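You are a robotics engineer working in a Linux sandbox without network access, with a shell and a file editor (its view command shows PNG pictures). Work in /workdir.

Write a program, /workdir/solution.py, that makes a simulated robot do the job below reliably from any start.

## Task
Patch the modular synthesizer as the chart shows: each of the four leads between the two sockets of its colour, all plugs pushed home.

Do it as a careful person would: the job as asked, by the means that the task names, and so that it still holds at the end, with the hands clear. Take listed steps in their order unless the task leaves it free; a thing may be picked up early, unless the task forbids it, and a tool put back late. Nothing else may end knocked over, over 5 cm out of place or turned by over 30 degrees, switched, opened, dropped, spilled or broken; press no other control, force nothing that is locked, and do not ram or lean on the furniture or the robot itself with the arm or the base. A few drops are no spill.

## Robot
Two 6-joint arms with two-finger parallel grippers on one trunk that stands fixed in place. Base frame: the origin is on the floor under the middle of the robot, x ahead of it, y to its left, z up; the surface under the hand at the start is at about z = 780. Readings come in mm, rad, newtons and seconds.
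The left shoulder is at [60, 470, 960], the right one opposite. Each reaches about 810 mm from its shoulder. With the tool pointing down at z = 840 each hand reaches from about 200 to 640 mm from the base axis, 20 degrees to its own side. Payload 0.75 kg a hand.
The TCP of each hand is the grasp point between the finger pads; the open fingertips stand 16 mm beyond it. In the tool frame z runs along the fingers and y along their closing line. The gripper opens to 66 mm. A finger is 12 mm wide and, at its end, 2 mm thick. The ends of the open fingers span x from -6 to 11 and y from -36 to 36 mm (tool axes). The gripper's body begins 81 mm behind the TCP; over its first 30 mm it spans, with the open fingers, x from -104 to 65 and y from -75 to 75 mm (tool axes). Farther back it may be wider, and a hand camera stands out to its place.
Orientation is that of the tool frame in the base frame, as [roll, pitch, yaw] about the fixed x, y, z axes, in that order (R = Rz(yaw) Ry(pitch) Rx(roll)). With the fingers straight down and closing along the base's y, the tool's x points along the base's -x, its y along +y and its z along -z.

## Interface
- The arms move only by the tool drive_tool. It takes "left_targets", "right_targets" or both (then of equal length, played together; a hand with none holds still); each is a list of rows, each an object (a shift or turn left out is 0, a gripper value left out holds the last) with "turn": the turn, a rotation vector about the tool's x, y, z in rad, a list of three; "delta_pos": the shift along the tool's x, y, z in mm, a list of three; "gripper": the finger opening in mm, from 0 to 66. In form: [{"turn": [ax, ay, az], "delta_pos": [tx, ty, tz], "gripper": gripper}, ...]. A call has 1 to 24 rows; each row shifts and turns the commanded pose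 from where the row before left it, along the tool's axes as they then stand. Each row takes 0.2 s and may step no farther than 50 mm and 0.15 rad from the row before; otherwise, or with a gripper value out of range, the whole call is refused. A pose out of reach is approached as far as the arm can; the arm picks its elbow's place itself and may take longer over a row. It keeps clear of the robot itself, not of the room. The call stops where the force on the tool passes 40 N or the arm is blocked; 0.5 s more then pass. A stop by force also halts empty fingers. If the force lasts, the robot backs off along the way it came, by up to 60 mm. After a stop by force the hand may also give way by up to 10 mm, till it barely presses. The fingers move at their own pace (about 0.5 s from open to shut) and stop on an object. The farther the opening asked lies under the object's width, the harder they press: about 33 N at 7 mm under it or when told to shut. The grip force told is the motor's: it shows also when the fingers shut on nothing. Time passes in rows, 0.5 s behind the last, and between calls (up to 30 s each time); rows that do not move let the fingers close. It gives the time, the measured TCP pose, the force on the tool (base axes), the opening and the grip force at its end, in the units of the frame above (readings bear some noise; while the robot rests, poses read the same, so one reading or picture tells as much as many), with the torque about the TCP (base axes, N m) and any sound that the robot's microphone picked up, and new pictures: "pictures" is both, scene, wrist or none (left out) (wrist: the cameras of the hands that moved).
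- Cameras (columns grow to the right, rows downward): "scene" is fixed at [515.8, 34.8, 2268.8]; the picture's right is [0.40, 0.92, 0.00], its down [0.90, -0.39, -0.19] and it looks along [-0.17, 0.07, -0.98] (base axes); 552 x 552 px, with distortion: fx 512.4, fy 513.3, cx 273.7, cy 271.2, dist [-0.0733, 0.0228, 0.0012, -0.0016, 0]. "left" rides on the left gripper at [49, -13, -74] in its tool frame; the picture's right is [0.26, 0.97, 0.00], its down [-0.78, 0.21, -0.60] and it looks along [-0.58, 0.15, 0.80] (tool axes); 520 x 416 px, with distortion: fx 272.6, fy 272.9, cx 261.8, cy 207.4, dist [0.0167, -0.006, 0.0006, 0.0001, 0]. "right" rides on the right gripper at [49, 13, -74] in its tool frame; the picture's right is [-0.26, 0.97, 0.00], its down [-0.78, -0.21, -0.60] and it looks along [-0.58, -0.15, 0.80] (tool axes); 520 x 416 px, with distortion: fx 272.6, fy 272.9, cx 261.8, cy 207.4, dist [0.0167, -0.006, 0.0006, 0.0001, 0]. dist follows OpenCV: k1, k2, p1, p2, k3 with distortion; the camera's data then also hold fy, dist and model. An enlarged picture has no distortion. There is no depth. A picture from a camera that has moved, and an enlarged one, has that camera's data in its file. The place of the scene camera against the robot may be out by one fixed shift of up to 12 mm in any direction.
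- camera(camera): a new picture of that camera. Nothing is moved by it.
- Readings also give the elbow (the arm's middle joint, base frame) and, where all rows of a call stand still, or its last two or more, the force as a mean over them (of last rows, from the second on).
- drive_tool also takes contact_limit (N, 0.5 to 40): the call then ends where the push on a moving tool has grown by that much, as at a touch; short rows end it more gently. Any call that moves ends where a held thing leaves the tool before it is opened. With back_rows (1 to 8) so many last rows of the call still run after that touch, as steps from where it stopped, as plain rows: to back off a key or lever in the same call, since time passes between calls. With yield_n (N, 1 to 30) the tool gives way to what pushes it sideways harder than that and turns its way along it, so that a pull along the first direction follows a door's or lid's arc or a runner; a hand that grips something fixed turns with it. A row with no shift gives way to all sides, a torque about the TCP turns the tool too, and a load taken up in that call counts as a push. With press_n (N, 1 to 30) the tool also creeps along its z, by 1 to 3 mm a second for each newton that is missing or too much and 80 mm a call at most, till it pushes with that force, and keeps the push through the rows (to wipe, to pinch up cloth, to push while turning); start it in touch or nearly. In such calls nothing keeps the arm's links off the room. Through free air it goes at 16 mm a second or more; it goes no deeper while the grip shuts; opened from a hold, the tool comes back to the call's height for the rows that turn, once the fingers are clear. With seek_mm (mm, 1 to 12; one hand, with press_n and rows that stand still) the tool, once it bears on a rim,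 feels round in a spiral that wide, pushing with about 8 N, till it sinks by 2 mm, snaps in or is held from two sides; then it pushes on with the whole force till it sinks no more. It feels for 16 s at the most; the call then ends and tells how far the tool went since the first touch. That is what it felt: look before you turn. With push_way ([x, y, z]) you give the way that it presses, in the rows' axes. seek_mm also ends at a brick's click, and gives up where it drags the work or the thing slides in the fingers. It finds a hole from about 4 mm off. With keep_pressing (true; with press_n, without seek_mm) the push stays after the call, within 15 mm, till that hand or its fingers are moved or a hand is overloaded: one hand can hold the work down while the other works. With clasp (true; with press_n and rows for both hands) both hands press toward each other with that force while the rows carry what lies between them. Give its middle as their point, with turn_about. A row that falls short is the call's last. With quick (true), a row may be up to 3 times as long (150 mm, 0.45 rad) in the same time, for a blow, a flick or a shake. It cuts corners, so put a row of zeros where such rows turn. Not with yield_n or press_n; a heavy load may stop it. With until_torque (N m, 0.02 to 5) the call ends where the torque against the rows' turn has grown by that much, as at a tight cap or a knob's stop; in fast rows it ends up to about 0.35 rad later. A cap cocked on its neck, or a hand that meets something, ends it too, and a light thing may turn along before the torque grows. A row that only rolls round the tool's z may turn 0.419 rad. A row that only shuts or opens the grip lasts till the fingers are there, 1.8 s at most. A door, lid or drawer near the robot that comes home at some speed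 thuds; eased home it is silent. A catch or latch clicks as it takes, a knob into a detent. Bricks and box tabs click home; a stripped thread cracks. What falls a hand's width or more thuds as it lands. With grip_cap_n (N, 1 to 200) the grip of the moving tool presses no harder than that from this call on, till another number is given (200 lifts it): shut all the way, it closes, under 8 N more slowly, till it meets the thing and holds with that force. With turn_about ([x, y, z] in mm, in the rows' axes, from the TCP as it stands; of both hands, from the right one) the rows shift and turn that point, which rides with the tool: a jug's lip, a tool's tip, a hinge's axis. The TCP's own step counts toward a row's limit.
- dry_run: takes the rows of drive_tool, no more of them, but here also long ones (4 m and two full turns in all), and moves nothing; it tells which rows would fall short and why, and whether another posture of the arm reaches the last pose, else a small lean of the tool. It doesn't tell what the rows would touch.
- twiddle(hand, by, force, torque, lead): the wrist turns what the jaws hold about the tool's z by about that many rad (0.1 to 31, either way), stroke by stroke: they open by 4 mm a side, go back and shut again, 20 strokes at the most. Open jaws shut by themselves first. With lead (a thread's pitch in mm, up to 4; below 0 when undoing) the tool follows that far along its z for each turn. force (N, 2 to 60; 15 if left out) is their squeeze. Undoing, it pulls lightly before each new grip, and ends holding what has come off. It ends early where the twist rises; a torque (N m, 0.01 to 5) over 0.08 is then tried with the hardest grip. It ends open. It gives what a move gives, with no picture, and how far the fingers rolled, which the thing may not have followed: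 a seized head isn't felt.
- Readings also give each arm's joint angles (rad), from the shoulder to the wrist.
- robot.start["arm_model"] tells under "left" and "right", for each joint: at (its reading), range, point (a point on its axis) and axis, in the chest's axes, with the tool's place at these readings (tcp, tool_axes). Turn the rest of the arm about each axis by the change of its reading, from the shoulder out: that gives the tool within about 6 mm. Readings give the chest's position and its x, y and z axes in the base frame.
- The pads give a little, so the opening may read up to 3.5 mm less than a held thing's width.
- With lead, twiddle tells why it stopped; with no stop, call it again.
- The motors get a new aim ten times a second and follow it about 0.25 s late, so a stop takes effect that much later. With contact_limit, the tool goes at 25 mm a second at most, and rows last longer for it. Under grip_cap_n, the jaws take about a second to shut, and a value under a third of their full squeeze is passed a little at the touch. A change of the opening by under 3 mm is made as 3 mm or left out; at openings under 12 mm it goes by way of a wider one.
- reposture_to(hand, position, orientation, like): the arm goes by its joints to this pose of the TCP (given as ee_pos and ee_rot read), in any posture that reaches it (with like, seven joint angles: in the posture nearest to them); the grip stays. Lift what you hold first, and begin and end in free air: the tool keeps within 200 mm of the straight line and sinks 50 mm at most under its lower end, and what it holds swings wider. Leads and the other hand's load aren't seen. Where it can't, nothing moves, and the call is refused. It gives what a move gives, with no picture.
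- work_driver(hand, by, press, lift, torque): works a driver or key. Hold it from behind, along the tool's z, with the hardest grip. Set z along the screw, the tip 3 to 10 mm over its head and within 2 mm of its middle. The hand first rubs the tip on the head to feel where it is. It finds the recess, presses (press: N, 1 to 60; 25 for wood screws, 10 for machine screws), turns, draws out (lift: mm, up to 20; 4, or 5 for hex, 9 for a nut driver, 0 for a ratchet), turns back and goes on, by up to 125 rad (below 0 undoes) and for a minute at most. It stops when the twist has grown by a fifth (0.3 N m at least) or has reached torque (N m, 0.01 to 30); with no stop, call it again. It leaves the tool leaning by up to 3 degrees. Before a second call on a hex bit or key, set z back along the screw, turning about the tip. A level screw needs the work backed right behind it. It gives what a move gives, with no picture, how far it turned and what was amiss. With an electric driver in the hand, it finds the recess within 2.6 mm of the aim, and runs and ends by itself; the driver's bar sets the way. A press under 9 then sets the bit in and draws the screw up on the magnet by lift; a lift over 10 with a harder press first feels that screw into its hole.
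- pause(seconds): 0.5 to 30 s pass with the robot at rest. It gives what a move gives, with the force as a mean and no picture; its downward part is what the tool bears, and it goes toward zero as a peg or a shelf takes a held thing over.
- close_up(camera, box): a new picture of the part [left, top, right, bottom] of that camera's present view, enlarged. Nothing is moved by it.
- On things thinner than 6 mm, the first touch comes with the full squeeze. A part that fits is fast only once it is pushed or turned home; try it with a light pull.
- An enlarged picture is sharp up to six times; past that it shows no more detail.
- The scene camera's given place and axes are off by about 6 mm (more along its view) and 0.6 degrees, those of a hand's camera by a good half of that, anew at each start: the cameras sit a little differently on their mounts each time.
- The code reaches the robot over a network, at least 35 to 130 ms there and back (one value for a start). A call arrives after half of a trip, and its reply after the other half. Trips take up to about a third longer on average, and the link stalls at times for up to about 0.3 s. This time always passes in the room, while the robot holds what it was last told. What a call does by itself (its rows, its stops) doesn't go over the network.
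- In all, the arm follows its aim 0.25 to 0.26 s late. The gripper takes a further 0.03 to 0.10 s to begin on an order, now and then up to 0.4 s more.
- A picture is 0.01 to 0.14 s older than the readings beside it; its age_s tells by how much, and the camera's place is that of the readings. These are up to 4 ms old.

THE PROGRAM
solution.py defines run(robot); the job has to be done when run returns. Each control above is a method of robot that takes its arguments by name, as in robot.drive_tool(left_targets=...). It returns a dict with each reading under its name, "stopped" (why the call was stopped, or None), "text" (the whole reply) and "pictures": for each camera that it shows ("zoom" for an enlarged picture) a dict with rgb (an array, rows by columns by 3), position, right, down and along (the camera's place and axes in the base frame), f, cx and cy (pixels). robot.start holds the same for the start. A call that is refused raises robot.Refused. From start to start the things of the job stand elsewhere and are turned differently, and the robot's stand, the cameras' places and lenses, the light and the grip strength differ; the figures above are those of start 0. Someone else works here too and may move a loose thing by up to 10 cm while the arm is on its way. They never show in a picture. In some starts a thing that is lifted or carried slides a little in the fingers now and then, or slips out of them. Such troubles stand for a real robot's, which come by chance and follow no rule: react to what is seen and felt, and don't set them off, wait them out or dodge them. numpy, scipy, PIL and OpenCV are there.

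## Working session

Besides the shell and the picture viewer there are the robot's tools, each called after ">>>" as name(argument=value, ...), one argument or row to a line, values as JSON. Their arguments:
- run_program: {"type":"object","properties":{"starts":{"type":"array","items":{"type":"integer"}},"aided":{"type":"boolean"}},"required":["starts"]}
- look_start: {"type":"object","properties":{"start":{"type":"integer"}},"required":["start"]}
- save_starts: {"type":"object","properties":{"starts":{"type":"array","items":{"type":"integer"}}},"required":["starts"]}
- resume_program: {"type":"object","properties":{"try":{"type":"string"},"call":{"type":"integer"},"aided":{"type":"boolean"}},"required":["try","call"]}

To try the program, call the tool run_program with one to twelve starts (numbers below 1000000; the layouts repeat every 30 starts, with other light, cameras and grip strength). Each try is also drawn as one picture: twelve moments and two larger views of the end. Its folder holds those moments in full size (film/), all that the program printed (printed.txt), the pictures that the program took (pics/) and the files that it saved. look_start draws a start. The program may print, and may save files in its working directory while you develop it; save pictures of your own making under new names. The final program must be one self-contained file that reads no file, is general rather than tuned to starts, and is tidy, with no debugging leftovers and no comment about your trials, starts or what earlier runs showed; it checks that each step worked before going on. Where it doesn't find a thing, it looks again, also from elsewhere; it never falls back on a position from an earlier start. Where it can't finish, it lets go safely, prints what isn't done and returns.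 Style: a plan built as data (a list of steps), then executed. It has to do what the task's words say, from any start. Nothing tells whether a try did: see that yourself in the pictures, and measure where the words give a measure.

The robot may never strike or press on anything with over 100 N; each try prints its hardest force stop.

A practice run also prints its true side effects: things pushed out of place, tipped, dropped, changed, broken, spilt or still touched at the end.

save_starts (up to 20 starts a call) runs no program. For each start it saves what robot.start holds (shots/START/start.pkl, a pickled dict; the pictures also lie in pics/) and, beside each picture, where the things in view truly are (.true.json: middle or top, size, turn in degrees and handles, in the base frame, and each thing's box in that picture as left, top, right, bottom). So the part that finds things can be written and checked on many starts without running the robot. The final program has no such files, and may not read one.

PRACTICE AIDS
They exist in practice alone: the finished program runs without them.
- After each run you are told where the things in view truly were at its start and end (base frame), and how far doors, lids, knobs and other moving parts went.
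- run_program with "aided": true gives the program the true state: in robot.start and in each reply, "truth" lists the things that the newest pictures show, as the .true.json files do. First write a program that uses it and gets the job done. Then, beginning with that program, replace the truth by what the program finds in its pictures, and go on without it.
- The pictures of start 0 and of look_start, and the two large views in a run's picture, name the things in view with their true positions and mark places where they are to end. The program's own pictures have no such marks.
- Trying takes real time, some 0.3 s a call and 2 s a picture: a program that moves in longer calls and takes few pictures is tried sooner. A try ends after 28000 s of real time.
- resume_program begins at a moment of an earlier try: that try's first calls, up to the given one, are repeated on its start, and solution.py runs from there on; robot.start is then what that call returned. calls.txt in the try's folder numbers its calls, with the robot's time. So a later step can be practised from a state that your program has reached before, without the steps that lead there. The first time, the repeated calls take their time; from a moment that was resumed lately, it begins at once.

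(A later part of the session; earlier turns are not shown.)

View /tmp/m.png

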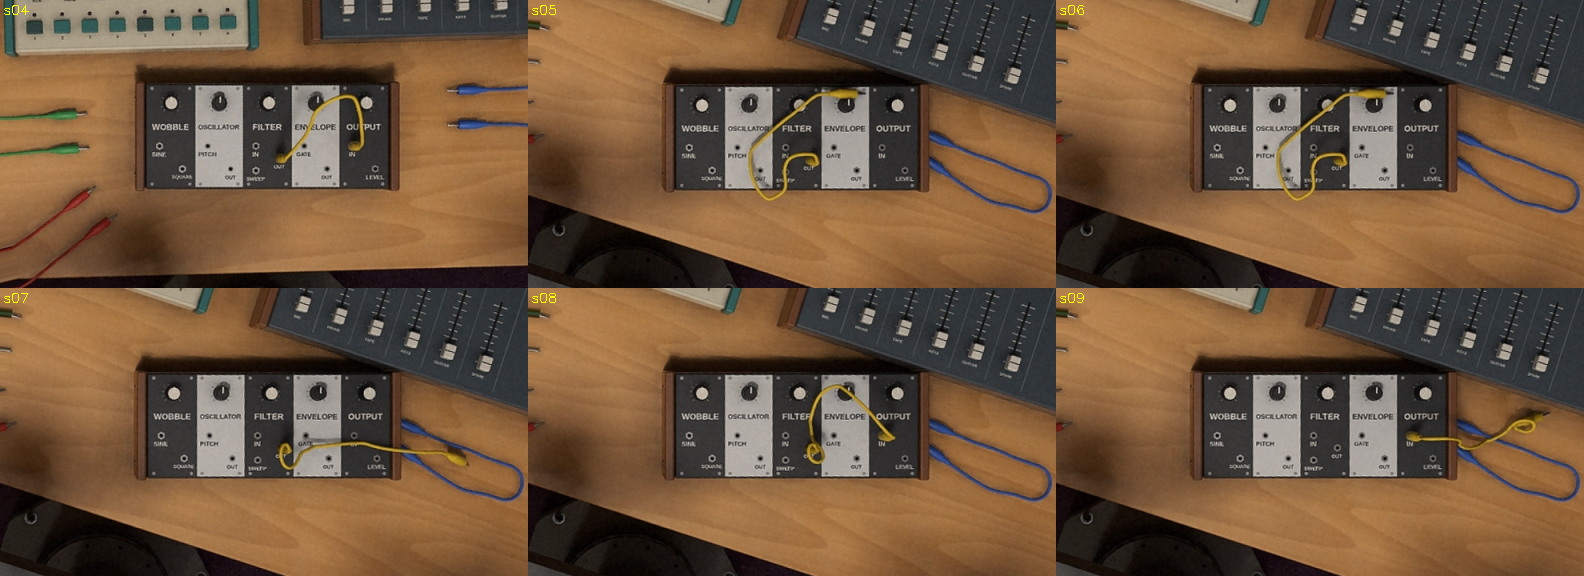

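```bash
cd /workdir; cat src/f_plan.py
```

```text
# ---------------------------------------------------------------- choosing grasps, viewpoints and ways

APART, LOOSE = 24, 16  # the opening of the fingers before they take a plug, and when they let go of it
HOVER = 16  # the height of the pin over the panel while it is measured

# Grasps as (side, angle): the usual ones for a plug that lies flat, and for one whose cord holds its tail up.
FLAT, RAISED = ((1, 52), (-1, 45)), ((1, 45), (1, 38))

# How far the fingers may reach past a plug's axis, and at what cost. A cord's place is less sure, so deeper is better there.
DEPTHS, CORD_DEPTHS = ((6.5, 0), (4.5, 0.2), (3, 1.5)), ((14, -1), (10, -0.6))

Grasp = namedtuple("Grasp", "cost hand handle held under approach pick end posts", defaults=(None, None, None))
# A place at which to take a lead: a plug, or a piece of cord so far behind the loose plug that is treated as one.
# The cords are the points that the hand has to mind there; the fellow is the lead's other plug, if that is loose too.
# Caught tells after how many points the plug's cord runs in under other gear.
Handle = namedtuple("Handle", "plug cords fellow caught behind loose", defaults=(None, None, None, 0, None))
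Post = namedtuple("Post", "way distance joints line body")


def hold(side, degrees, depth=5):
    """A plug between the fingers, at an angle to them, and the way square to it in which they come on (tool axes).

    With side 1 its pin points to the side of the hand's camera, which then has a good view of it."""
    angle = np.radians(degrees)
    way = np.array([side * np.sin(angle), 0, np.cos(angle)])
    under = np.array([-side * np.cos(angle), 0, np.sin(angle)])
    corners = np.array([(x, 0, FINGER_END) for x in finger_size(0)[:2]])
    return Plug(way * ((corners @ way).max() + 20 - MIDDLE) + under * ((corners @ under).max() - depth), way), under


def tool_for(held, under, plug, approach):
    """The pose of the tool that has a held plug where another is, the fingers coming on in the given way."""
    R = axes(plug.way, approach) @ axes(held.way, under).T
    return pose(R, plug.middle - R @ held.middle)


def standing(socket, height):
    """A plug upright over a socket's mouth, with its tip at that height."""
    return Plug(socket + (height + MIDDLE) * UP, -UP)


def lying(tip, azimuth, dip):
    """A plug with its tip on the desk."""
    return Plug(tip - 4 * np.sin(dip) * UP - MIDDLE * slope(azimuth, dip), slope(azimuth, dip))


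def rising(T):
    """The way up in which the fingers leave what lies between them untouched."""
    return unit(UP - 0.95 * T[2, 1] * T[:3, 1])


def cord_handles(cord, others, far, loose):
    """Handles on a traced cord, near the loose plug at which the trace begins, or near the one at its far end."""
    along = np.arange(len(cord)) * CORD_STEP
    behind = LENGTH - MIDDLE + (CORD - along if far else along)
    return [Handle(Plug(cord[k], (cord[k + 2] - cord[k - 2]) * (1 if far else -1)),
                   np.vstack([others, cord[abs(along - along[k]) > 45]]), behind=behind[k], loose=loose)
            for k in range(2, len(cord) - 3, 3) if 40 < behind[k] < 175]


def within_tether(point, handle, anchor):
    return anchor is None or np.linalg.norm(point - anchor) < CORD - handle.behind - 20


class Planner:
    def __init__(self, room, hands):
        self.room, self.hands = room, hands
        self.random = np.random.default_rng(0)
        # Where leads were reached for, and where they were let go of, since a plug last went in.
        self.picked, self.laid = [], []

    def other(self, hand):
        return self.hands[hand is self.hands[0]]

    def roominess(self, T, opening=APART, held=None, but=None, spare=0):
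        """The hand's least clearance, less so much to spare, in shares of what each part of it needs."""
        points = hand_shape(opening)
        needed = np.clip(2 + 0.1 * (FINGER_END - points[:, 2]), 2, 14)
        if held is not None:
            points, needed = np.vstack([points, held.at((0, PIN, MIDDLE, LENGTH))]), np.r_[needed, 4, 8, 8, 5]
        return float(((self.room.clearance(place(T, points), but) - spare) / needed).min())

    @staticmethod
    def tightness(roominess):
        return np.inf if roominess < 0.45 else 3 * max(0, 1.6 - roominess) ** 2

    @staticmethod
    def strain(hand, q):
        """A cost for postures in which the arm is stretched or the wrist nearly straight."""
        return 4 * max(0, 0.9 - q[2]) ** 2 + 6 * max(0, 0.7 - q[4]) ** 2 + 8 * max(0, 0.35 - hand.chain.slack(q))

    @staticmethod
    def snag(T, handle):
        """A cost for the cords that the open hand would pinch or shove as it comes down on a handle."""
        if handle.cords is None:
            return 0
        if handle.behind:
            x, y, z = (local := place(inverse(T), handle.cords)).T
            low, high, _ = finger_size(FINGER_END - z)
            if ((abs(z + 20) < 40) & (x > low - 4) & (x < high + 4) & (abs(y) < APART / 2 + 2)).any():
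                return np.inf
            return min(3, 0.3 * (cKDTree(hand_shape(APART)).query(local)[0] < 11).sum())
        # A cord that is shoved close behind its plug takes the plug along.
        lifts = np.arange(0, 110, 4.0)[:, None]
        local = place(inverse(shifted(T, -8 * rising(T))), handle.cords - lifts[..., None] * rising(T))
        shoved = (lifts * (np.min([from_box(local, *box) for box in HAND_BOXES], axis=0) < 2)).max(0)
        return min(4.5, (shoved * np.clip((260 - CORD_STEP * np.arange(len(shoved))) / 160, 0, 1)).max() / 6)

    def shove(self, poses, opening, held=None):
        """A cost for the patched cords that the hand would meet on its way through the poses, and carry along."""
        if not len(self.room.cords):
            return 0
        local = [place(inverse(T), self.room.cords) for T in poses]
        lengths = [np.linalg.norm(gap(A, B) * (1, 1, 1, 80, 80, 80)) for A, B in zip(poses, poses[1:])]
        counts = [1 + int(length / 8) for length in lengths]
        local = np.concatenate([np.linspace(a, b, count + 1)[1:] for a, b, count in zip(local, local[1:], counts)])
        carried = 10 + np.minimum(np.cumsum(np.repeat(np.divide(lengths, counts), counts)[::-1])[::-1], 70)
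        near, gaps = np.linalg.norm(local + 100 * UP, axis=2) < 175, np.full(local.shape[:2], np.inf)
        gaps[near] = np.minimum(from_hand(local[near], opening), np.inf if held is None else held.distance(local[near]))
        return float(np.sqrt((np.clip((7 - gaps) / 8, 0, 1) * carried[:, None]).max(0).sum())) / 6

    def lanes(self, T, held):
        """Straight ways in which a hand may come to hover at T, and then sink: (cost, the step back to where they begin)."""
        back, home = bearing(-T[:3, 2]), shifted(T, -(HOVER + PIN) * UP)
        yield self.shove([shifted(T, 140 * UP), home], 10, held), 34 * UP
        for turn, rise in itertools.product((0, -0.8, 0.8), (0.8, 0.15)):
            way = slope(back + turn, -rise)
            if all(self.roominess(shifted(T, length * way), 10, held, spare=spare) > 1
                   for length, spare in ((80, 9), (55, 0), (32, 0), (15, 0))):
                yield 0.3 + 0.3 * abs(turn) + self.shove([shifted(T, 140 * way), T, home], 10, held), 80 * way

    def picks(self, hand, handle, side, degrees):
        """The ways to take a handle at this angle: (cost, held plug, way under it, approach, joint angles)."""
        lowest = axes(handle.plug.way, -UP + 1e-3)
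        for roll in np.radians([0, -10, 10, -20, 20, *range(30, 331, 15)]):
            approach = lowest @ heading(roll)
            options = []
            for depth, cost in DEPTHS + (CORD_DEPTHS if handle.behind else ()):
                held, under = hold(side, degrees, depth)
                T = tool_for(held, under, handle.plug, approach)
                if T[2, 2] < -0.3:
                    tight = max(self.tightness(self.roominess(shifted(T, lift * rising(T)))) for lift in (2.5, 30))
                    options.append((cost + tight, depth, held, T))
            cost, _, held, T = min(options, default=(np.inf,) * 4)
            q = hand.posture(T) if cost < np.inf else None
            if q is not None:
                cost += self.strain(hand, q) + self.snag(T, handle) + 0.7 * self.shove([shifted(T, 150 * UP), T], APART)
                cost += 2 * (lowest[2, 0] - approach[2]) ** 2
                yield cost, held, under, approach, q

    def insertions(self, hand, socket, side, degrees):
        """The ways to push a held plug into a socket: (cost, approach, joint angles over the socket)."""
        mouth, (held, under) = self.room.panel.socket(socket), hold(side, degrees)
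        for azimuth in np.radians(np.arange(-180, 180, 12)):
            T = tool_for(held, under, standing(mouth, -PIN), heading(azimuth))
            cost = max(self.tightness(self.roominess(shifted(T, -back * T[:3, 2]), LOOSE, but=socket)) for back in (0, 30))
            hovering, least = shifted(T, (HOVER + PIN) * UP), np.inf
            q, home = (hand.posture(each) if cost < np.inf else None for each in (hovering, T))
            if q is not None and home is not None and hand.may_push(home):
                for lane, _ in self.lanes(hovering, held):
                    least = min(least, lane)
                    if least < 0.6:
                        break
                yield cost + 2 * self.strain(hand, q) + least, heading(azimuth), q

    def hardness(self, socket, grasps):
        """The least cost of pushing a plug into a socket with one of these grasps."""
        hand = self.hands[SOCKETS[socket][0] > 0]
        return min([8] + [cost for grasp in grasps for cost, *_ in self.insertions(hand, socket, *grasp)])

    def order(self, pairs, rows):
        """The sockets still to be filled, lead by lead, in the order that leaves the hands most room."""
        filled = self.room.filled
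        middles = {colour: np.mean([SOCKETS[socket][0] for socket in pair]) for colour, pair in pairs.items()}

        @functools.lru_cache(None)
        def hardness(socket, neighbours, grasps):
            self.room.filled = dict.fromkeys(neighbours)
            return self.hardness(socket, grasps)

        def cost(leads):
            total, done = 0, list(filled)
            for colour, sockets in leads:
                # The first plug drags the second into the open if it goes to the socket that is farther in.
                total += 2.5 * (abs(SOCKETS[sockets[0]][0]) > abs(SOCKETS[sockets[-1]][0]))
                for socket in sockets:
                    near = frozenset(other for other in done if math.dist(SOCKETS[other], SOCKETS[socket]) < 70)
                    total += hardness(socket, near, RAISED if socket == sockets[-1] else FLAT)
                    done.append(socket)
            # The leads that lie in front go first if they can, so that the others are not dragged across them.
            # So do those that go to the middle of the panel, so that no hand has to reach past an arch.
            return total + sum(0.6 * (rows[a] > rows[b]) + 6 * (middles[a] / middles[b] > 1)
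                               for (a, _), (b, _) in itertools.combinations(leads, 2))

        left = [[(colour, sockets) for sockets in itertools.permutations(s for s in pairs[colour] if s not in filled) if sockets]
                for colour in pairs]
        best = min((leads for choice in itertools.product(*filter(None, left)) for leads in itertools.permutations(choice)), key=cost)
        self.room.filled = filled
        return [(colour, socket) for colour, sockets in best for socket in sockets]

    def landing(self, plug, fellow, turn):
        """A cost for where a lead's other plug will come to lie, when this one is given a turn and put in first.

        The cord springs toward the side on which it lay. It should leave that plug off the end of the case."""
        panel = self.room.panel.pose
        u, v, _ = place(inverse(panel), plug.middle)
        toward = -panel[:3, 1] if fellow is None else fellow.middle - plug.middle
        rearward = toward @ panel[:3, 1]
        wanted = panel[:3, :3] @ (np.sign(u), 0.85 * np.sign(rearward), 0)
        cost = min(4, (angle_between(turn @ axes(plug.way, toward)[:, 0], wanted) / 1.1) ** 2)
        return cost + (rearward > 0) * (2 + np.clip(v + rearward, 0, 45) / 15)

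    def grasp(self, handles, socket, first, whim=0):
        """The best way to take one of the plugs and push it into the socket, or None. Whim makes the choice vary."""
        found = []
        for hand, side, degrees in itertools.product(self.hands, (-1, 1), (30, 38, 45, 52, 60, 70)):
            picks = [(handle, *pick) for handle in handles
                     for pick in sorted(self.picks(hand, handle, side, degrees), key=cost_of)[:5]]
            ends = self.insertions(hand, socket, side, degrees) if picks else []
            ends = [(cost + whim * self.random.random(), *rest) for cost, *rest in ends]
            bias = ((degrees - 46) / 16) ** 2 + whim * self.random.random()
            for (handle, taking, held, under, approach, pick), (putting, way, end) in itertools.product(picks, ends):
                plug = handle.plug
                cost = taking + putting + bias + 0.2 * np.abs(end - pick)[3:].sum() + (side < 0) * (0.3 + 2 * abs(plug.way[2]))
                if first:
                    cost += self.landing(plug, handle.fellow, axes(-UP, way) @ axes(plug.way, approach).T)
                    # A hand that comes from the side with the cord toward it sweeps the other plug against the case.
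                    cost += 5 * (side < 0) * (abs(way @ self.room.panel.pose[:3, 0]) > 0.75)
                found.append(Grasp(cost, hand, handle, held, under, approach, pick, end))
        found = sorted(found, key=cost_of)[:300]
        found = [grasp._replace(cost=grasp.cost + 0.3 * abs(self.twist(grasp))) for grasp in found]
        target, posts, best = self.room.panel.socket(socket) + (HOVER + 8) * UP, {}, None
        for grasp in sorted(found, key=cost_of):
            if best is not None and grasp.cost > best.cost:
                break
            watcher = self.other(grasp.hand)
            if watcher not in posts:
                ways = [slope(azimuth, dip) for azimuth in np.radians(range(0, 360, 15)) for dip in (0.45, 0.6, 0.8)]
                posts[watcher] = list(self.lookouts(watcher, target, ways, (340, 430, 540), socket))
            across = grasp.hand.chain.forward(grasp.end)[0][:3, 1]
            ranked = sorted((2 * (0.85 - abs(post.way @ across)) + post.distance / 1000, k)
                            for k, post in enumerate(posts[watcher]) if abs(post.way @ across) > 0.35)
            free = self.unhindered([posts[watcher][k] for _, k in ranked], grasp.hand.body(grasp.end))
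            if free:
                cost = grasp.cost + 3 * max(0, 0.65 - abs(free[0].way @ across))
                best = grasp._replace(cost=cost, posts=free) if best is None or cost < best.cost else best
        return best

    def resting_places(self, near, socket, anchor):
        """Places in the open from where a plug is easy to bring to the socket: (cost, its tip, its azimuth).

        The cord runs to the anchor if its other plug is in, else away from the case."""
        panel, found = self.room.panel.pose, []
        ends = {(hand, grasp): min((cost for cost, *_ in self.insertions(hand, socket, *grasp)), default=np.inf)
                for hand in self.hands for grasp in FLAT + ((1, 60),)}
        for u, v in itertools.product((-250, -220, 220, 250), (-80, -40, 0, 40)):
            spot = place(panel, (u, v, RADIUS - PANEL_HEIGHT))
            if np.linalg.norm(spot - near) > 420 or anchor is not None and np.linalg.norm(spot - anchor) > 250:
                continue
            ahead = bearing(-u * panel[:3, 0] if anchor is None else spot - anchor)
            for turn in (-0.5, 0, 0.5) if anchor is None else (-1.2, -0.6, 0, 0.6, 1.2):
                tip = spot + MIDDLE * heading(ahead + turn)
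                handle = Handle(lying(tip, ahead + turn, 0 if anchor is None else 0.15))
                costs = [pick[0] + end for (hand, grasp), end in ends.items() if end < np.inf
                         for pick in self.picks(hand, handle, *grasp)]
                if costs:
                    found.append((min(costs) + abs(turn) + abs(v + 20) / 60, tip, ahead + turn))
        return found

    def lay_downs(self, grasp, places, anchor):
        """Poses of the tool that lay the plug in one of the places, if the cord behind it is straight: (cost, pose)."""
        handle, rear, found = grasp.handle, self.room.panel.pose[:3, 1], []
        bend = 0 if handle.loose is None else np.linalg.norm(handle.loose.middle - handle.plug.at(MIDDLE - handle.behind)) / 30
        for cost, tip, azimuth in places:
            if handle.fellow is not None:
                # The two plugs of a lead stay on their own sides, and the rear one is moved if it can be.
                side = np.sign((handle.plug.middle - handle.fellow.middle) @ rear)
                step = lying(tip, azimuth, 0).middle - handle.fellow.middle
                if side * step @ rear < 30 or np.linalg.norm(step) > 200:
                    continue
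                cost += 2 * (side < 0)
            for dip in (0,) if anchor is None else (0.3, 0.55, 0.8):
                plug = lying(tip, azimuth, dip)
                laid = Plug(plug.at(MIDDLE + handle.behind), plug.way)
                if within_tether(laid.middle, handle, anchor) and (
                        not handle.behind or self.room.clearance(laid.at((0, MIDDLE, LENGTH))).min() > 12 * dip):
                    found.append((cost + dip + bend, laid))
        return [(cost + abs(roll), tool_for(grasp.held, grasp.under, laid, axes(laid.way, -UP) @ heading(roll)))
                for cost, laid in sorted(found, key=cost_of)[:10] for roll in (0, -0.5, 0.5)]

    def drags(self, grasp, places, anchor):
        """Poses of the tool that bring the plug near one of the places, if the cord behind it keeps its shape."""
        handle, found = grasp.handle, []
        if handle.loose is None or not places:
            return []
        costs, tips, azimuths = (np.array(column) for column in zip(*places))
        pivot, T = pose(position=handle.plug.middle), tool_for(grasp.held, grasp.under, handle.plug, grasp.approach)
        for turn, way, length in itertools.product((-1.2, -0.6, 0, 0.6, 1.2), np.arange(12) * np.pi / 6, (30, 55, 80, 110)):
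            move = nudged(pivot, np.r_[length * heading(way), turn * UP]) @ inverse(pivot)
            plug = handle.loose.moved(move)
            if within_tether(place(move, handle.plug.middle), handle, anchor):
                off = np.linalg.norm((tips - plug.at(0))[:, :2], axis=1) / 25 + 1 - np.cos(azimuths - bearing(plug.way))
                found.append(((costs + off).min() + 0.5 * abs(turn), plug, move @ T))
        return [(cost, T) for cost, plug, T in sorted(found, key=cost_of)[:12]
                if self.room.from_known(plug.at((0, MIDDLE, LENGTH))).min() > 20]

    def shift(self, handles, endings, whim=0):
        """The best way to take a lead by one of the handles, at any angle, and bring it to one of the endings; or None."""
        picks = []
        for handle, hand, side, degrees in itertools.product(handles, self.hands, (-1, 1), (45, 60, 75, 90)):
            bias = ((degrees - 80) / 35) ** 2 + (handle.behind / 75) ** 2 + whim * self.random.random()
            bias += 3.5 * sum(np.linalg.norm(handle.plug.middle - old) < 18 for old in self.picked)
            picks += [Grasp(cost + bias, hand, handle, *rest)
                      for cost, *rest in sorted(self.picks(hand, handle, side, degrees), key=cost_of)[:2]]
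        best = Grasp(np.inf, *[None] * 5)
        for grasp in sorted(picks, key=cost_of):
            for then, T in endings(grasp) if grasp.cost < best.cost else ():
                cost = grasp.cost + then + 2.5 * sum(np.linalg.norm(T[:3, 3] - old) < 22 for old in self.laid)
                if cost < best.cost:
                    T = shifted(T, 2.5 * UP)
                    cost += self.tightness(self.roominess(T))
                    end = grasp.hand.posture(T) if cost < best.cost else None
                    if end is not None:
                        cost += self.strain(grasp.hand, end) + 0.4 * np.abs(end - grasp.pick)[3:].sum()
                        best = min(best, grasp._replace(cost=cost, end=end), key=cost_of)
        return best if best.hand else None

    @staticmethod
    def twist(grasp):
        """How far the plug, and its cord with it, turns about its own axis on the way to the socket."""
        turns = [grasp.hand.chain.forward(q)[0][:3, :3] for q in np.linspace(grasp.pick, grasp.end, 8)]
        return sum(spin_of(a.T @ b) @ grasp.held.way for a, b in zip(turns, turns[1:]))

    def lookouts(self, hand, target, ways, distances, but=None):
        """Postures, clear of the cords, from which a hand's camera sees the target; in the order of the ways."""
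        for way in ways:
            line = target - np.outer(np.arange(14, 340, 6), way)
            if self.room.clearance(line, but).min() < 3 or but and self.room.from_cords(line).min() < 5:
                continue
            for distance in distances:
                for q in hand.viewpoints(target, way, distance):
                    T = hand.chain.forward(q)[0]
                    if self.roominess(shifted(T, -30 * UP), 66) > 1.5 and self.room.from_arches(place(T, hand_shape(66))).min() > 0:
                        yield Post(way, distance, q, line[5:], hand.body(q))
                        break

    @staticmethod
    def unhindered(posts, body):
        """The posts that the other arm's body neither crowds nor blinds."""
        tree = cKDTree(body)
        return [post for post in posts if tree.query(post.line)[0].min() > 16 and tree.query(post.body)[0].min() > 85]

    def crossing(self, hand, end, point, height, detour):
        """The postures at which a way that rises, crosses and sinks again turns. A detour bends it toward the robot."""
        stops = []
        for q in (hand.joints, end):
            T = hand.chain.forward(q)[0]
            rise = DESK + height - place(T, point)[2]
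            raised = (hand.chain.solve(shifted(T, rise * (UP - inward * unit(T[:3, 3] - hand.chain.shoulder))), q)
                      for inward in (0, 0.5) if rise > 5)
            stops.append(next((high for high in raised if high is not None and high[2] > 0.4), q))
        if detour:
            between = np.mean(stops, axis=0)
            R = hand.chain.forward(between)[0][:3, :3]
            middle = np.mean([place(hand.chain.forward(q)[0], point) for q in stops], axis=0)
            stops.insert(1, hand.chain.solve(pose(R, middle - detour * self.room.panel.pose[:3, 1] - R @ point), between))
        return [q for q in stops if q is not None and q is not hand.joints and q is not end] + [end]

    def way_to(self, hand, end, held=None, pace=40, heights=None):
        """A way to a posture that is no higher or longer than it takes to keep clear: (cost, joint angles)."""
        point, opening = FINGER_END * UP if held is None else held.middle, round(hand.opening)
        other = self.other(hand)
        in_the_way = cKDTree(other.body(other.joints))
        heights = heights or ((230, 290, 350) if held is None else (0, 90, 120, 150, 190, 240))
        detours = (0, 60, 120) if held is not None and len(self.room.cords) else (0,)
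        best = (np.inf, None)
        for cost, height, detour in sorted((0.1 * 2 ** k + detour / 100, height, detour)
                                           for k, height in enumerate(heights) for detour in detours):
            if cost >= best[0]:
                break
            stops = self.crossing(hand, end, point, height, detour)
            path = [q for a, b in zip([hand.joints] + stops, stops) for q in hand.route(a, b, point, pace)]
            poses = [hand.chain.forward(q)[0] for q in path]
            cost += self.shove([hand.tool] + poses, opening, held)
            if cost < best[0]:
                ends = [place(T, point) for T in (hand.tool, poses[-1])]
                # Away from its ends, the way has to leave more room.
                spare = [min(30, 0.3 * min(np.linalg.norm(place(T, point) - p) for p in ends)) for T in poses]
                room = min((min(self.roominess(shifted(T, -more * UP), opening, held), in_the_way.query(hand.body(q))[0].min() / 50)
                            for q, T, more in zip(path, poses, spare) if more > 3), default=np.inf)
                best = min(best, (cost + 12 * max(0, 1.1 - room), path), key=cost_of)
        return best

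    def way_in(self, hand, end, held):
        """The best way to bring a held plug to hover at a posture, up to where its last, straight lane begins."""
        T, best = hand.chain.forward(end)[0], (np.inf, [end])
        for lane, step in sorted(self.lanes(T, held), key=cost_of):
            start = hand.chain.solve(shifted(T, step), end) if lane + 0.3 < best[0] else None
            if start is not None:
                cost, path = self.way_to(hand, start, held, 30)
                best = min(best, (lane + cost, path), key=cost_of)
        return best[1]

    def way_out(self, T):
        """The best step to take an open hand out from between the cords."""
        back = bearing(-T[:3, 2])
        ways = [(0, -T[:3, 2]), (0.5, UP)] + [(0.5, slope(back + turn, -rise)) for turn in (0, -0.8, 0.8) for rise in (0.8, 0.15)]
        return 60 * min(ways, key=lambda way: way[0] + self.shove([T, shifted(T, 110 * way[1])], LOOSE) + max(
            self.tightness(self.roominess(shifted(T, length * way[1]), LOOSE)) for length in (20, 40, 60)))[1]
```

```bash
cd /workdir; cat src/c_hand.py; cat w/hooks.py | head -150
```

```text
# ---------------------------------------------------------------- the robot's cameras and arms

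ROBOT_BASE = (-300, -700, 0), (170, 700, 835)
FINGER_END = 16.0
# The gripper's body, its two cameras and the wrist, as boxes in the tool's axes.
HAND_BOXES = (((-35, -75, -135), (25, 75, -72)), ((-104, -25, -135), (0, 25, -86)),
              ((25, -28, -112), (66, 28, -66)), ((-42, -42, -260), (42, 42, -135)))


class Trouble(Exception):
    """A step did not work out."""


class Camera:
    """Takes whole or enlarged pictures."""

    def __init__(self, robot, name):
        self.robot, self.name = robot, name
        self.lens = View(robot.start["pictures"][name])
        self.pose = self.lens.pose

    def take(self, target=None, width=0):
        """The whole picture, or the part that is so wide at the target."""
        if target is not None:
            size = self.lens.size
            pixels = self.lens.focal[0] * width / np.linalg.norm(target - self.pose[:3, 3])
            half = size * np.clip(pixels / size[0], 1 / 6, 1) / 2
            middle = np.clip(self.lens.project(target, self.pose), half, size - half)
            box = [int(edge) for edge in (*(middle - half), *(middle + half))]
            return View(self.robot.close_up(camera=self.name, box=box)["pictures"]["zoom"])
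        return View(self.robot.camera(camera=self.name)["pictures"][self.name])

    def look(self, target=None, width=0):
        view = self.take(target, width)
        view.pose = self.pose
        return view


def finger_size(back):
    """Where a finger's two edges are and how thick it is, so far behind its end."""
    return np.maximum(-4.5 - 0.36 * back, -29), np.minimum(10 + 0.3 * back, 31), np.minimum(2 + 0.3 * back, 26)


def hidden(view, points):
    """Which points the fingers hide in a view."""
    lines = points[:, None] + unit(view.pose[:3, 3] - points)[:, None] * np.arange(0, 80.0)[:, None]
    covered = np.zeros(len(points), bool)
    for tool, opening in view.fingers:
        x, y, z = np.moveaxis(place(inverse(tool), lines), -1, 0)
        low, high, thick = finger_size(FINGER_END - z)
        out = abs(y) - opening / 2
        covered |= ((z < FINGER_END + 1) & (x > low - 1) & (x < high + 1) & (out > 0) & (out < thick + 1)).any(1)
    return covered


def from_hand(points, opening):
    """How far points (tool axes) are from the hand."""
    low, high, thick = finger_size(np.maximum(FINGER_END - points[..., 2], 0))
    out = opening / 2 + thick
    fingers = np.stack([low, -out, 0 * low - 72], -1), np.stack([high, out, 0 * low + FINGER_END], -1)
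    return np.min([from_box(points, *box) for box in (fingers, *HAND_BOXES)], axis=0)


@functools.lru_cache(None)
def hand_shape(opening):
    """Points on the fingers, the gripper, its cameras and the wrist, in the tool's axes."""
    points = []
    for back in (0, 7, 15, 25, 36, 48, 61, 75):
        low, high, thick = finger_size(back)
        points += [(x, y * (opening / 2 + out), FINGER_END - back)
                   for x in (low, (low + high) / 2, high) for y in (-1, 1) for out in (0, thick)]
    points += itertools.product((-35, 25), range(-75, 76, 15), (-72, -110))
    points += itertools.product((-60, -82, -104), (-25, 0, 25), (-90, -110, -132))
    points += [(x, y, z) for x, z in ((40, -66), (56, -74), (66, -88), (50, -112)) for y in (-28, -10, 10, 28)]
    points += [(42 * np.cos(k), 42 * np.sin(k), z) for k in np.arange(8) * np.pi / 4 for z in range(-135, -240, -25)]
    return np.array(points, float)


class Hand:
    """One arm. Its joints read a little wrong, so its model is fitted to what its camera sees of the panel."""

    # Unknowns: six joint offsets, the arm's place against the panel, the camera's place on the hand.
    DOUBT = np.array([0.01, 0.01, 0.01, 0.04, 0.04, 0.08, 15, 15, 4, 0.003, 0.003, 0.02, 4, 4, 4, 0.005, 0.005, 0.005])
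    SIGHTING = np.array([0.4, 0.4, 0.4, 0.003, 0.003, 0.003])
    STIFFNESS = np.array([100, 190, 190, 60, 115, 40]) * 1e3
    # How far a joint's aim has to lead it before it moves (rad).
    STICKING = np.array([6, 10, 7, 2, 1.5, 2]) * 1e-3

    def __init__(self, robot, side):
        start = robot.start
        self.robot, self.side = robot, side
        self.sign = 1 if side == "left" else -1
        self.camera = Camera(robot, side)
        self.told = Chain(start["arm_model"][side], pose(np.array(start["chest axes"]).T, start["chest position"]))
        self.read(start)
        self.command, self.aims = self.reading, self.joints
        self.given_mount = inverse(self.reading) @ self.camera.pose
        self.sag, self.sticking = np.zeros(6), self.STICKING
        self.sightings = []
        self.adjust(np.zeros(18))
        self.parked = self.parking(np.array(start["pictures"]["scene"]["position"]))

    def read(self, reply):
        self.reading = pose(Rotation.from_euler("xyz", reply[self.side + "_ee_rot"]).as_matrix(), reply[self.side + "_ee_pos"])
        rounded = np.array(reply[self.side + "_joint angles"])[self.told.moving]
        exact = self.told.solve(self.reading, rounded)
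        self.joints = rounded if exact is None else exact
        self.force = np.array(reply[self.side + "_force"])
        self.opening = reply[self.side + "_opening"]

    def adjust(self, unknowns):
        middle = pose(position=(430, 0, 830))
        shift = nudged(middle, unknowns[6:12]) @ inverse(middle)
        chain = copy.copy(self.told)
        chain.rest = chain.rest - unknowns[:6]
        chain.axes, chain.points = chain.axes @ shift[:3, :3].T, place(shift, chain.points)
        chain.tool = shift @ chain.tool
        self.unknowns, self.chain = unknowns, chain
        self.mount = self.given_mount @ nudged(np.eye(4), unknowns[12:])

    def learn(self, camera):
        """Refits the model to one more true pose of the camera."""
        self.sightings = self.sightings[:5] + self.sightings[5:][-6:] + [(self.joints, camera)]

        def misses(unknowns):
            self.adjust(unknowns)
            return np.concatenate([gap(self.chain.forward(q)[0] @ self.mount, seen) / self.SIGHTING
                                   for q, seen in self.sightings] + [unknowns / self.DOUBT])

        self.adjust(least_squares(misses, self.unknowns, x_scale=self.DOUBT, loss="soft_l1", f_scale=2, max_nfev=10).x)

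    @property
    def tool(self):
        return self.chain.forward(self.joints)[0]

    def look(self, target=None, width=0):
        self.camera.pose = self.tool @ self.mount
        view = self.camera.take(target, width)
        crept = self.told.solve(view.pose @ inverse(self.given_mount), self.joints)
        self.joints = self.joints if crept is None else crept
        view.pose = self.tool @ self.mount
        return view

    def sees(self, point, within):
        """Whether a point is near enough and in the half of the camera's picture that the fingers leave free."""
        camera, lens = self.tool @ self.mount, self.camera.lens
        pixel = lens.project(point, camera)
        return np.linalg.norm(point - camera[:3, 3]) < within and lens.holds(pixel, 35) and pixel[1] < lens.centre[1]

    def body(self, q):
        """Points on the whole arm."""
        T, _, joints = self.chain.forward(q)
        links = [np.linspace(joints[a], joints[b], 8) for a, b in ((1, 2), (2, 4))]
        return np.vstack([place(T, hand_shape(40)[::2]), *links])

    # -- planning

    def parking(self, eye):
        """A folded posture, turned back just so far that the arm hides nothing of the desk from an eye above."""
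        def hiding(q):
            body = self.body(q)
            shadow = eye + (body - eye) * (DESK - eye[2]) / (body[:, 2:] - eye[2])
            return max(140, shadow[:, 0].max())

        return min((np.array([turn, -0.3, 1.76, 0, 1.69, 0]) for turn in (1.35, 1.5, 1.65, 1.8)), key=hiding)

    def posture(self, T):
        """Joint angles for a pose of the tool, elbow up and wrist bent, or None."""
        wrist = place(T, (0, 0, -self.chain.wrist)) - self.chain.shoulder
        if not 200 < np.linalg.norm(wrist) < 595 or np.hypot(*wrist[:2]) < 130:
            return None
        for roll in (0, -2, 2):
            q = self.chain.solve(T, [-self.sign * np.arctan2(wrist[1], wrist[0]), 0.3, 1.5, 0, 1.3, roll])
            if q is not None and q[4] > 0.25 and abs(q[3]) < 2.3 and q[2] > 0.4:
                return q if self.chain.slack(q) > 0.1 else None
        return None

    def may_push(self, q):
        """Whether a push is allowed here. It is commanded as a lower pose, which the robot wants clear of its base."""
        points = place(self.told.forward(q + self.sag)[0], hand_shape(24))
        return from_box(points - 25 * UP, *ROBOT_BASE).min() > 14

    def viewpoints(self, target, way, distance):
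        """Postures in which the camera looks along a way at the target, past the fingers."""
        ray = self.mount[:3, :3] @ unit([0, -0.4, 1])
        upright = axes(way, self.chain.shoulder - target - 300 * UP) @ axes(ray, (1, 0, 0)).T
        for roll in (0, 0.7, -0.7, 1.4, -1.4):
            turned = spin(way * roll) @ upright
            q = self.posture(pose(turned, target - way * distance - turned @ self.mount[:3, 3]))
            if q is not None:
                yield q

    def route(self, start, end, point=(0, 0, 0), pace=40):
        """Joint angles that take a point of the tool along a straight line, easing off, while the wrist turns evenly."""
        a, b = (place(self.chain.forward(q)[0], point) for q in (start, end))
        count = 2 + int(1.3 * max(np.linalg.norm(b - a) / pace, np.abs(end - start).max() / (0.003 * pace)))
        path = []
        for share in np.sin(np.linspace(0, np.pi / 2, count + 1)[1:]):
            even = start + share * (end - start)
            turned = self.chain.forward(even)[0][:3, :3]
            q = self.chain.solve(pose(turned, a + share * (b - a) - turned @ point), even)
            path.append(even if q is None or np.abs(q - even).max() > 0.6 else q)
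        return path

    # -- moving

    def send(self, path, grip=None):
        """Plays joint aims as rows; returns the text of the replies."""
        rows, text = [], ""
        for aims in path:
            step = gap(self.command, self.told.forward(aims)[0])
            count = 1 + int(max(np.linalg.norm(step[:3]) / 45, np.linalg.norm(step[3:]) / 0.13))
            for between in np.linspace(self.aims, aims, count + 1)[1:]:
                T = self.told.forward(between)[0]
                row = inverse(self.command) @ T
                rows.append({"delta_pos": row[:3, 3].tolist(), "turn": spin_of(row[:3, :3]).tolist()})
                self.command = T
            self.aims = aims
        if grip is not None:
            rows[0]["gripper"] = grip
        for first in range(0, len(rows), 24):
            reply = self.robot.drive_tool(**{self.side + "_targets": rows[first:first + 24]})
            self.read(reply)
            text += reply["text"]
            if reply["stopped"] or "out of reach" in reply["text"]:
                self.take_bearings()
                raise Trouble(reply["stopped"] or "a pose was out of reach")
        return text

    def take_bearings(self):
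        """After a move that ended early: tells the arm to stay where it is, so that its command is known again."""
        self.command, self.aims = self.reading, self.joints
        try:
            self.read(self.robot.reposture_to(
                hand=self.side, position=self.reading[:3, 3].tolist(), like=np.insert(self.joints, 2, 0).tolist(),
                orientation=Rotation.from_matrix(self.reading[:3, :3]).as_euler("xyz").tolist()))
        except self.robot.Refused:
            pass

    def follow(self, path, grip=None):
        """Goes through joint angles, each joint's aim leading it by its friction."""
        steps = np.diff([self.joints, *path], axis=0)
        way, aims = np.zeros(6), []
        for q, step in zip(path, steps):
            way = np.clip(way + step / 0.003, -1, 1)
            aims.append(q + self.sag + way * self.sticking)
        self.send(aims, grip)
        self.sag = self.sag + 0.7 * (path[-1] - self.joints)

    def go(self, end, point=(0, 0, 0), pace=40, grip=None):
        self.follow(self.route(self.joints, end, point, pace), grip)

    def move_by(self, shift, pace):
        """Shifts the tool, as far as it can reach."""
        ends = (self.chain.solve(shifted(self.tool, share * shift), self.joints) for share in (1, 0.6, 0.3, 0))
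        self.go(next(q for q in ends if q is not None), pace=pace)

    def feel(self):
        """Rocks the joints to and fro, to find how far an aim has to lead each of them either way."""
        rock = np.array([20, -26, 24, 8, 8, 8]) * 1e-3
        middle, lags = self.joints + self.sag, []
        for shares in ((0.6, 0.9, 1), (0.2, -0.5, -0.85, -1)):
            self.send([middle + rock * share for share in shares])
            lags.append(self.aims - self.joints)
        felt = np.sign(rock) * (lags[0] - lags[1]) / 2
        self.sag = np.mean(lags, axis=0)
        self.sticking = np.r_[(self.sticking + np.clip(felt / self.STICKING, 0.4, 2) * self.STICKING)[:3] / 2, self.STICKING[3:]]
        return felt

    def edge(self, T, point, push=0, gain=0.8):
        """A small step toward a pose, with the joints set to bear a downward push (N) at a point of the tool."""
        wanted = self.chain.solve(T, self.joints)
        if wanted is None:
            raise Trouble("a pose is out of reach")
        now, J, _ = self.chain.forward(self.joints)
        sinking = -(J[2] + np.cross(J[3:].T, now[:3, :3] @ point)[:, 2])
        change = wanted - self.joints
        expected = self.joints + gain * change
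        text = self.send([expected + self.sag + self.sticking * np.clip(change / 0.002, -1, 1) + push * sinking / self.STIFFNESS])
        if not push:
            self.sag = self.sag + 0.3 * np.clip(expected - self.joints, -0.006, 0.006)
        return text

    def rest(self, grip=None):
        """Takes the push off the joints and, if told, works the fingers."""
        self.send([self.joints + self.sag] * (2 if grip is None else 5), grip)

import os,time,traceback
STATE={'n':0,'job':None,'calls':0}
def wrap(cls,name,after=None,before=None):
    f=getattr(cls,name)
    def g(*a,**k):
        if before: before(*a,**k)
        r=f(*a,**k)
        if after: after(r,*a,**k)
        return r
    setattr(cls,name,g)
def uv(job,p): return place(inverse(job.panel.pose),p.middle).round(1),job.panel.pose[:3,:3].T@p.way
def hooks(job):
    STATE['job']=job;os.makedirs('fits',exist_ok=True)
    robot=job.hands[0].robot
    def fit(r,self,views,colour,*a,**k):
        p,ag=r;STATE['n']+=1;n=STATE['n'];who=sys._getframe(2).f_code.co_name
        log('  fit',n,who,colour,*uv(job,p),'moved',p.middle-self.middle,'%.1f deg'%np.degrees(angle_between(p.way,self.way)),np.array(ag))
        sheet('fits/%03d.png'%n,[draw(v,p,240) for v in views],len(views))
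        if min(ag)<.6 and who not in('sightlines','height_in'): pickle.dump((self,views,colour,a,k),open('fits/%03d.pkl'%n,'wb'))
    wrap(Plug,'fit',fit)
    def loc0(self,views,*a,**k): STATE['g']=views[0].pose
    def loc(r,self,views,*a,**k): d=gap(STATE['g'],views[0].pose);log('  locate' if r>=15 else '  NOLOC',r,d[:3],np.degrees(d[3:]))
    wrap(Panel,'locate',loc,loc0)
    wrap(Panel,'search',lambda r,self,*a:log('  locate panel %.2f'%r[0],r[1][:3,3]))
    wrap(Chart,'refine',lambda r,self,v,*a,**k:log('  locate chart %.2f'%r[0],r[1][:3,3],self.read(v,r[1]) is not None))
    def edge(r,self,T,point,push=0,gain=.8):
        log('   edge F%d'%push,'miss',place(self.tool,point)-place(T,point),'z %.1f'%place(self.tool,point)[2],'rot',gap(T,self.tool)[3:]*1e3,'F',self.force,'SNAP' if 'snap' in r else '',[l for l in r.split('\n') if 'heard' in l and 'snap' not in l] or '')
    wrap(Hand,'edge',edge)
    wrap(Hand,'feel',lambda r,self:log('  feel',r*1e3,'sag',self.sag*1e3))
    def snap(name):
        pickle.dump(job,open(name,'wb'))
    def grasp0(self,plugs,socket,*a,**k): STATE['t']=time.process_time();[log(' FOUND',*uv(job,p.plug)) for p in plugs]
    def grasp(g,self,plugs,socket,*a,**k):
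        if not g: log(' NO GRASP');return
        T=g.hand.chain.forward(g.end)[0];Tp=g.hand.chain.forward(g.pick)[0]
        log(' GRASP %.1fs cost %.1f twist %.0f'%(time.process_time()-STATE['t'],g.cost,np.degrees(self.twist(g))),g.hand.side,'plug',[p is g.handle for p in plugs].index(True),'BA'[int(g.held.way[0]>0)]+'%.0f'%np.degrees(np.arccos(g.held.way[2])),'room %.1f'%self.snag(Tp,g.handle),'az %.0f'%np.degrees(bearing(T[:3,2])),'q',g.pick,g.end,'post %.2f %d'%(abs(g.posts[0].way@T[:3,1]),g.posts[0].distance))
    wrap(Planner,'grasp',grasp,grasp0)
    wrap(Job,'take',lambda r,self,g,*a:log('  took',r.middle,r.way,'planned',g.held.middle,'open',g.hand.opening))
    wrap(Job,'measure',lambda r,self,*a,**k:log('  held',r[0].middle,r[0].way,'%.2f'%r[1]))
    wrap(Job,'height_in',lambda r,self,*a,**k:log(' HEIGHT',a[2],'%.1f'%r))
    def step(self,*a): log('STEP',*a,'call',STATE['calls']);pickle.dump(job,open('job%04d.pkl'%STATE['calls'],'wb'))
    wrap(Job,'plug_in',before=step);wrap(Job,'push_again',before=lambda s,*a:log('STEP reseat',*a));wrap(Job,'pull_out',before=lambda s,*a:log('STEP reseat PULL',*a));wrap(Job,'inspect',before=lambda s:log('STEP inspect call',STATE['calls']))
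    wrap(sys.modules[__name__],'cord_handles',lambda r,c,*a:log(' CORD',(len(c)-1)*CORD_STEP,place(inverse(job.panel.pose),c[-1]).round()))
    wrap(Job,'map_cords',lambda r,self,*a:log('  mapped',len(self.room.cords)))
    def wayin(path,self,hand,end,held):
        P=[hand.chain.forward(q)[0] for q in path];T=hand.chain.forward(end)[0];L=place(inverse(job.panel.pose),[place(X,held.middle) for X in P])
        log(' LANE',(job.panel.pose[:3,:3].T@(P[-1]-T)[:3,3]).round().astype(int),'h%d'%(L[:,2].max()+50),'v%d'%L[:,1].min(),'shove %.1f+%.1f'%(self.shove([hand.tool]+P,9,held),self.shove([P[-1],T,shifted(T,-30*UP)],9,held)))
        pickle.dump((job,end,held,hand.side),open('fits/way%04d.pkl'%STATE['calls'],'wb'))
    wrap(Planner,'way_in',wayin)
    wrap(Planner,'way_out',lambda r,self,T:log('  out',r.round(),'%.1f'%self.shove([T,shifted(T,r)],16)))
    def ca(r,self,cs):
        for r,c in zip(_caught(self,cs),cs): log('  caught' if r is None else ' CAUGHT',r,len(c),self.lookup(self.from_gear,c).min().round(),self.lookup(self.from_gear,c)[-1].round())
    _caught=Room.caught;wrap(Room,'caught',ca)
    def tr2(r,views,colour,*a):
        STATE['n']+=1;sheet('fits/%03d.png'%STATE['n'],[draw_cord(v,r,300) for v in views],len(views));log('  trace',STATE['n'],colour,len(r));STATE.get('dump') and pickle.dump((job,views,colour,a[0]),open('fits/%03d.tr'%STATE['n'],'wb'))
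    wrap(sys.modules[__name__],'trace',tr2)
    def shift(g,self,handles,*a):
        if not g: log(' SHIFT NONE') if handles else 0;return
        log(' SHIFT c%d b%d'%(g.cost,g.handle.behind),g.hand.side[0].upper(),'BA'[int(g.held.way[0]>0)]+'%.0f'%np.degrees(np.arccos(g.held.way[2])),'to',*uv(job,g.held.moved(g.hand.chain.forward(g.end)[0])))
    wrap(Planner,'shift',shift)
    def surv(r,self):
        STATE['s']=STATE.get('s',0)+1;v=self.scene.look(self.panel.pose[:3,3],680)
        im,_=v.flatten(v.rgb,shifted(self.panel.pose,-25*UP),np.arange(-330,330,1.),np.arange(170,-190,-1.));cv2.imwrite('s%02d.png'%STATE['s'],im[...,::-1]);log('SURVEY',STATE['s'])
    wrap(Job,'survey',surv)
    def tr(self,*a):
        Exception.__init__(self,*a);log(' TROUBLE',*a,[f.name for f in traceback.extract_stack()[-6:-1] if f.name!='g'][-2:])
    Trouble.__init__=tr
class Counting:
    def __init__(s,r): s.r=r;s.start=r.start;s.Refused=r.Refused
    def __getattr__(s,n):
        f=getattr(s.r,n)
        def g(**k):
            STATE['calls']+=1
            if STATE['calls']>1250: raise RuntimeError('call cap')
            r=f(**k)
            if r.get('stopped') or 'out of reach' in r['text']: log(' STOP call',STATE['calls'],r.get('stopped') or 'out of reach')
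            return r
        return g

Job.__getstate__=lambda s:{k:v for k,v in s.__dict__.items() if k!='refused'}
_run=run
def run(robot):
    wrap(Job,'__init__',lambda r,self,*a:hooks(self));wrap(Job,'find_leads',lambda r,self:log('PANEL',self.panel.pose[:3,3].round(),'%.0f'%(np.degrees(bearing(self.panel.pose[:3,1]))),*['%s%d'%(c[0],v) for c,v in self.rows.items()]))
    _run(Counting(robot))
```

```bash
cd /workdir; cat src/b_panel.py | sed -n 1,140p; cat w/ed.py
```

```text
# ---------------------------------------------------------------- the synthesizer's panel
# Panel axes: x along the row of modules, y toward the knobs, z up; origin in the middle of its face.

DESK = 780.0
MODULE = 59.0
CASE = np.array([162.0, 67.0])
PANEL_HEIGHT = 50.0
SOCKETS = {
    "wobble sine": (-132, -12), "wobble square": (-104, -40),
    "oscillator pitch": (-73, -12), "oscillator out": (-45, -40),
    "filter in": (-14, -12), "filter sweep": (-14, -42), "filter out": (15, -27),
    "envelope gate": (45, -12), "envelope out": (73, -40),
    "output in": (104, -12), "output level": (132, -40),
}
KNOBS = [(MODULE * m, 40.0) for m in range(-2, 3)]
SCREWS = [(MODULE * m + u, v) for m in range(-2, 3) for u in (-23, 23) for v in (-58.5, 58.5)]


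def facing_robot(height):
    """Level frames over the middle of the desk, for all the ways in which a thing may face the robot."""
    return [pose(spin(UP * angle), (430, 0, height)) for angle in np.radians(np.arange(-150, -29, 3))]


class Panel:
    """Where the panel is, what it looks like, and where a camera that sees it must be."""

    SCALE = 3
    PATCH = 16
    US = np.arange(-180, 180.1, 1 / SCALE)
    VS = np.arange(-95, 95.1, 1 / SCALE)

    def __init__(self):
        self.pose = None
        u, v = np.meshgrid(self.US, self.VS)
        self.face = np.full(u.shape, 70, np.float32)
        self.face[(abs(abs(u) - MODULE) < 29) & (abs(v) < 62)] = 210
        for centres, radius, shade in ((SCREWS, 2.1, 155), (SOCKETS.values(), 4.3, 190),
                                       (SOCKETS.values(), 2.2, 25), (KNOBS, 9.5, 40), (KNOBS[::2], 7.0, 220)):
            for a, b in centres:
                self.face[np.hypot(u - a, v - b) < radius] = shade
        self.face = cv2.GaussianBlur(self.face, (0, 0), 1.0)
        self.marks = np.array(SCREWS + list(SOCKETS.values()), float)

    def socket(self, name):
        return place(self.pose, [*SOCKETS[name], 0.5])

    def search(self, view):
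        """The best fit of the striped face over the desk in a wide picture: (score, pose)."""
        face = cv2.resize(self.face, None, fx=1 / (3 * self.SCALE), fy=1 / (3 * self.SCALE),
                          interpolation=cv2.INTER_AREA)[11:-11, 11:-11]
        return view.search(view.grey(), face, 3, facing_robot(DESK + PANEL_HEIGHT), (600, 600))

    def matches(self, view, grey, reach):
        """Marks of the face, and the places on the panel's plane at which the view shows them."""
        flat, inside = view.flatten(grey, self.pose, self.US, self.VS)
        h, r = self.PATCH, int(reach * self.SCALE)
        found = []
        for mark in self.marks:
            i, j = np.round((mark - (self.US[0], self.VS[0])) * self.SCALE).astype(int)
            if not inside[j - r:j + r + 1, i - r:i + r + 1].any():
                continue
            score = cv2.matchTemplate(flat[j - h - r:j + h + r + 1, i - h - r:i + h + r + 1],
                                      self.face[j - h:j + h + 1, i - h:i + h + 1], cv2.TM_CCOEFF_NORMED)
            _, top, _, (a, b) = cv2.minMaxLoc(score)
            ci, cj = i + a - r, j + b - r
            if top < 0.6 or not (0 < a < 2 * r and 0 < b < 2 * r) or not inside[cj - h:cj + h + 1, ci - h:ci + h + 1].all():
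                continue
            s = score[b - 1:b + 2, a - 1:a + 2].astype(float)
            twist = (s[0, 0] + s[2, 2] - s[0, 2] - s[2, 0]) / 4
            curve = np.array([[s[1, 0] + s[1, 2] - 2 * s[1, 1], twist], [twist, s[0, 1] + s[2, 1] - 2 * s[1, 1]]])
            if np.linalg.eigvalsh(curve).max() > -0.002:
                continue
            fine = -np.linalg.solve(curve, [(s[1, 2] - s[1, 0]) / 2, (s[2, 1] - s[0, 1]) / 2])
            found.append((mark, mark + (np.array([a, b]) - r + np.clip(fine, -1, 1)) / self.SCALE))
        return np.array(found).reshape(-1, 2, 2)

    def locate(self, views, reach=20, doubt=(15, 15, 15, 0.08, 0.08, 0.08)):
        """Corrects the pose of the camera that took these views; returns the number of marks that agree, or 0."""
        guess = views[0].pose
        greys = [view.grey() for view in views]
        step, count = np.zeros(6), 0
        for reach in (reach, min(reach, 5), 2):
            pairs = [self.matches(view, grey, reach) for view, grey in zip(views, greys)]
            owner = np.concatenate([np.full(len(p), k) for k, p in enumerate(pairs)])
            pairs = np.concatenate(pairs)
            count = 0
            if len(pairs) < 8:
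                break
            _, keep = cv2.findHomography(pairs[:, 0], pairs[:, 1], cv2.RANSAC, 0.4 + 0.05 * reach)
            if keep is None or keep.sum() < 8:
                break
            keep = keep.ravel() > 0
            points = place(self.pose, np.pad(pairs[keep], ((0, 0), (0, 0), (0, 1))))
            groups = [(view, points[owner[keep] == k, 0], view.project(points[owner[keep] == k, 1]))
                      for k, view in enumerate(views)]

            def misses(x):
                camera = nudged(guess, x)
                return np.concatenate([(v.project(marks, camera) - seen).ravel() / 0.3 for v, marks, seen in groups]
                                      + [x / doubt])

            fit = least_squares(misses, step, loss="soft_l1", x_scale=doubt)
            step = fit.x
            count = int((np.linalg.norm(fit.fun[:-6].reshape(-1, 2), axis=1) < 3).sum())
            for view in views:
                view.pose = nudged(guess, step)
        if count < 8:
            for view in views:
                view.pose = guess
            return 0
        return count

    def locate_roughly(self, view):
        """The same for a camera whose pose may be far out: tries guesses all round it, and keeps the best."""
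        given, found = view.pose, []
        for x, y in itertools.product((0, -22, 22), repeat=2):
            view.pose = shifted(given, (x, y, 0))
            found.append((self.locate([view], 18), view.pose))
        view.pose = max(found, key=score_of)[1]

    def learn(self, views):
        """Takes the face, lettering included, from located views, and picks marks on it."""
        total, weight = np.zeros_like(self.face), np.zeros_like(self.face)
        for view in views:
            flat, inside = view.flatten(view.grey(), self.pose, self.US, self.VS)
            share = cv2.distanceTransform(inside.astype(np.uint8), cv2.DIST_L2, 3).clip(0, 60)
            total += flat * share
            weight += share
        self.face = np.where(weight > 0, total / np.maximum(weight, 1e-6), self.face).astype(np.float32)
        u, v = np.meshgrid(self.US, self.VS)
        allowed = (abs(u) < 142) & (v > -56) & (v < 18) & (weight > 0)
        for a, b in self.marks:
            allowed &= np.hypot(u - a, v - b) > 7
        corners = cv2.goodFeaturesToTrack(self.face, 120, 0.08, 5 * self.SCALE, mask=allowed.astype(np.uint8),
                                          blockSize=5 * self.SCALE)
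        self.marks = np.vstack([self.marks, corners.reshape(-1, 2) / self.SCALE + (self.US[0], self.VS[0])])
def edit(p,*pairs):
    p='/workdir/'+p;s=open(p).read()
    for a,b in pairs:
        if isinstance(a,tuple):
            i=s.index(a[0]);j=s.index(a[1],i) if a[1] else len(s);s=s[:i]+b+s[j:]
        else:
            assert s.count(a)==1,(s.count(a),a);s=s.replace(a,b)
    open(p,'w').write(s)
```

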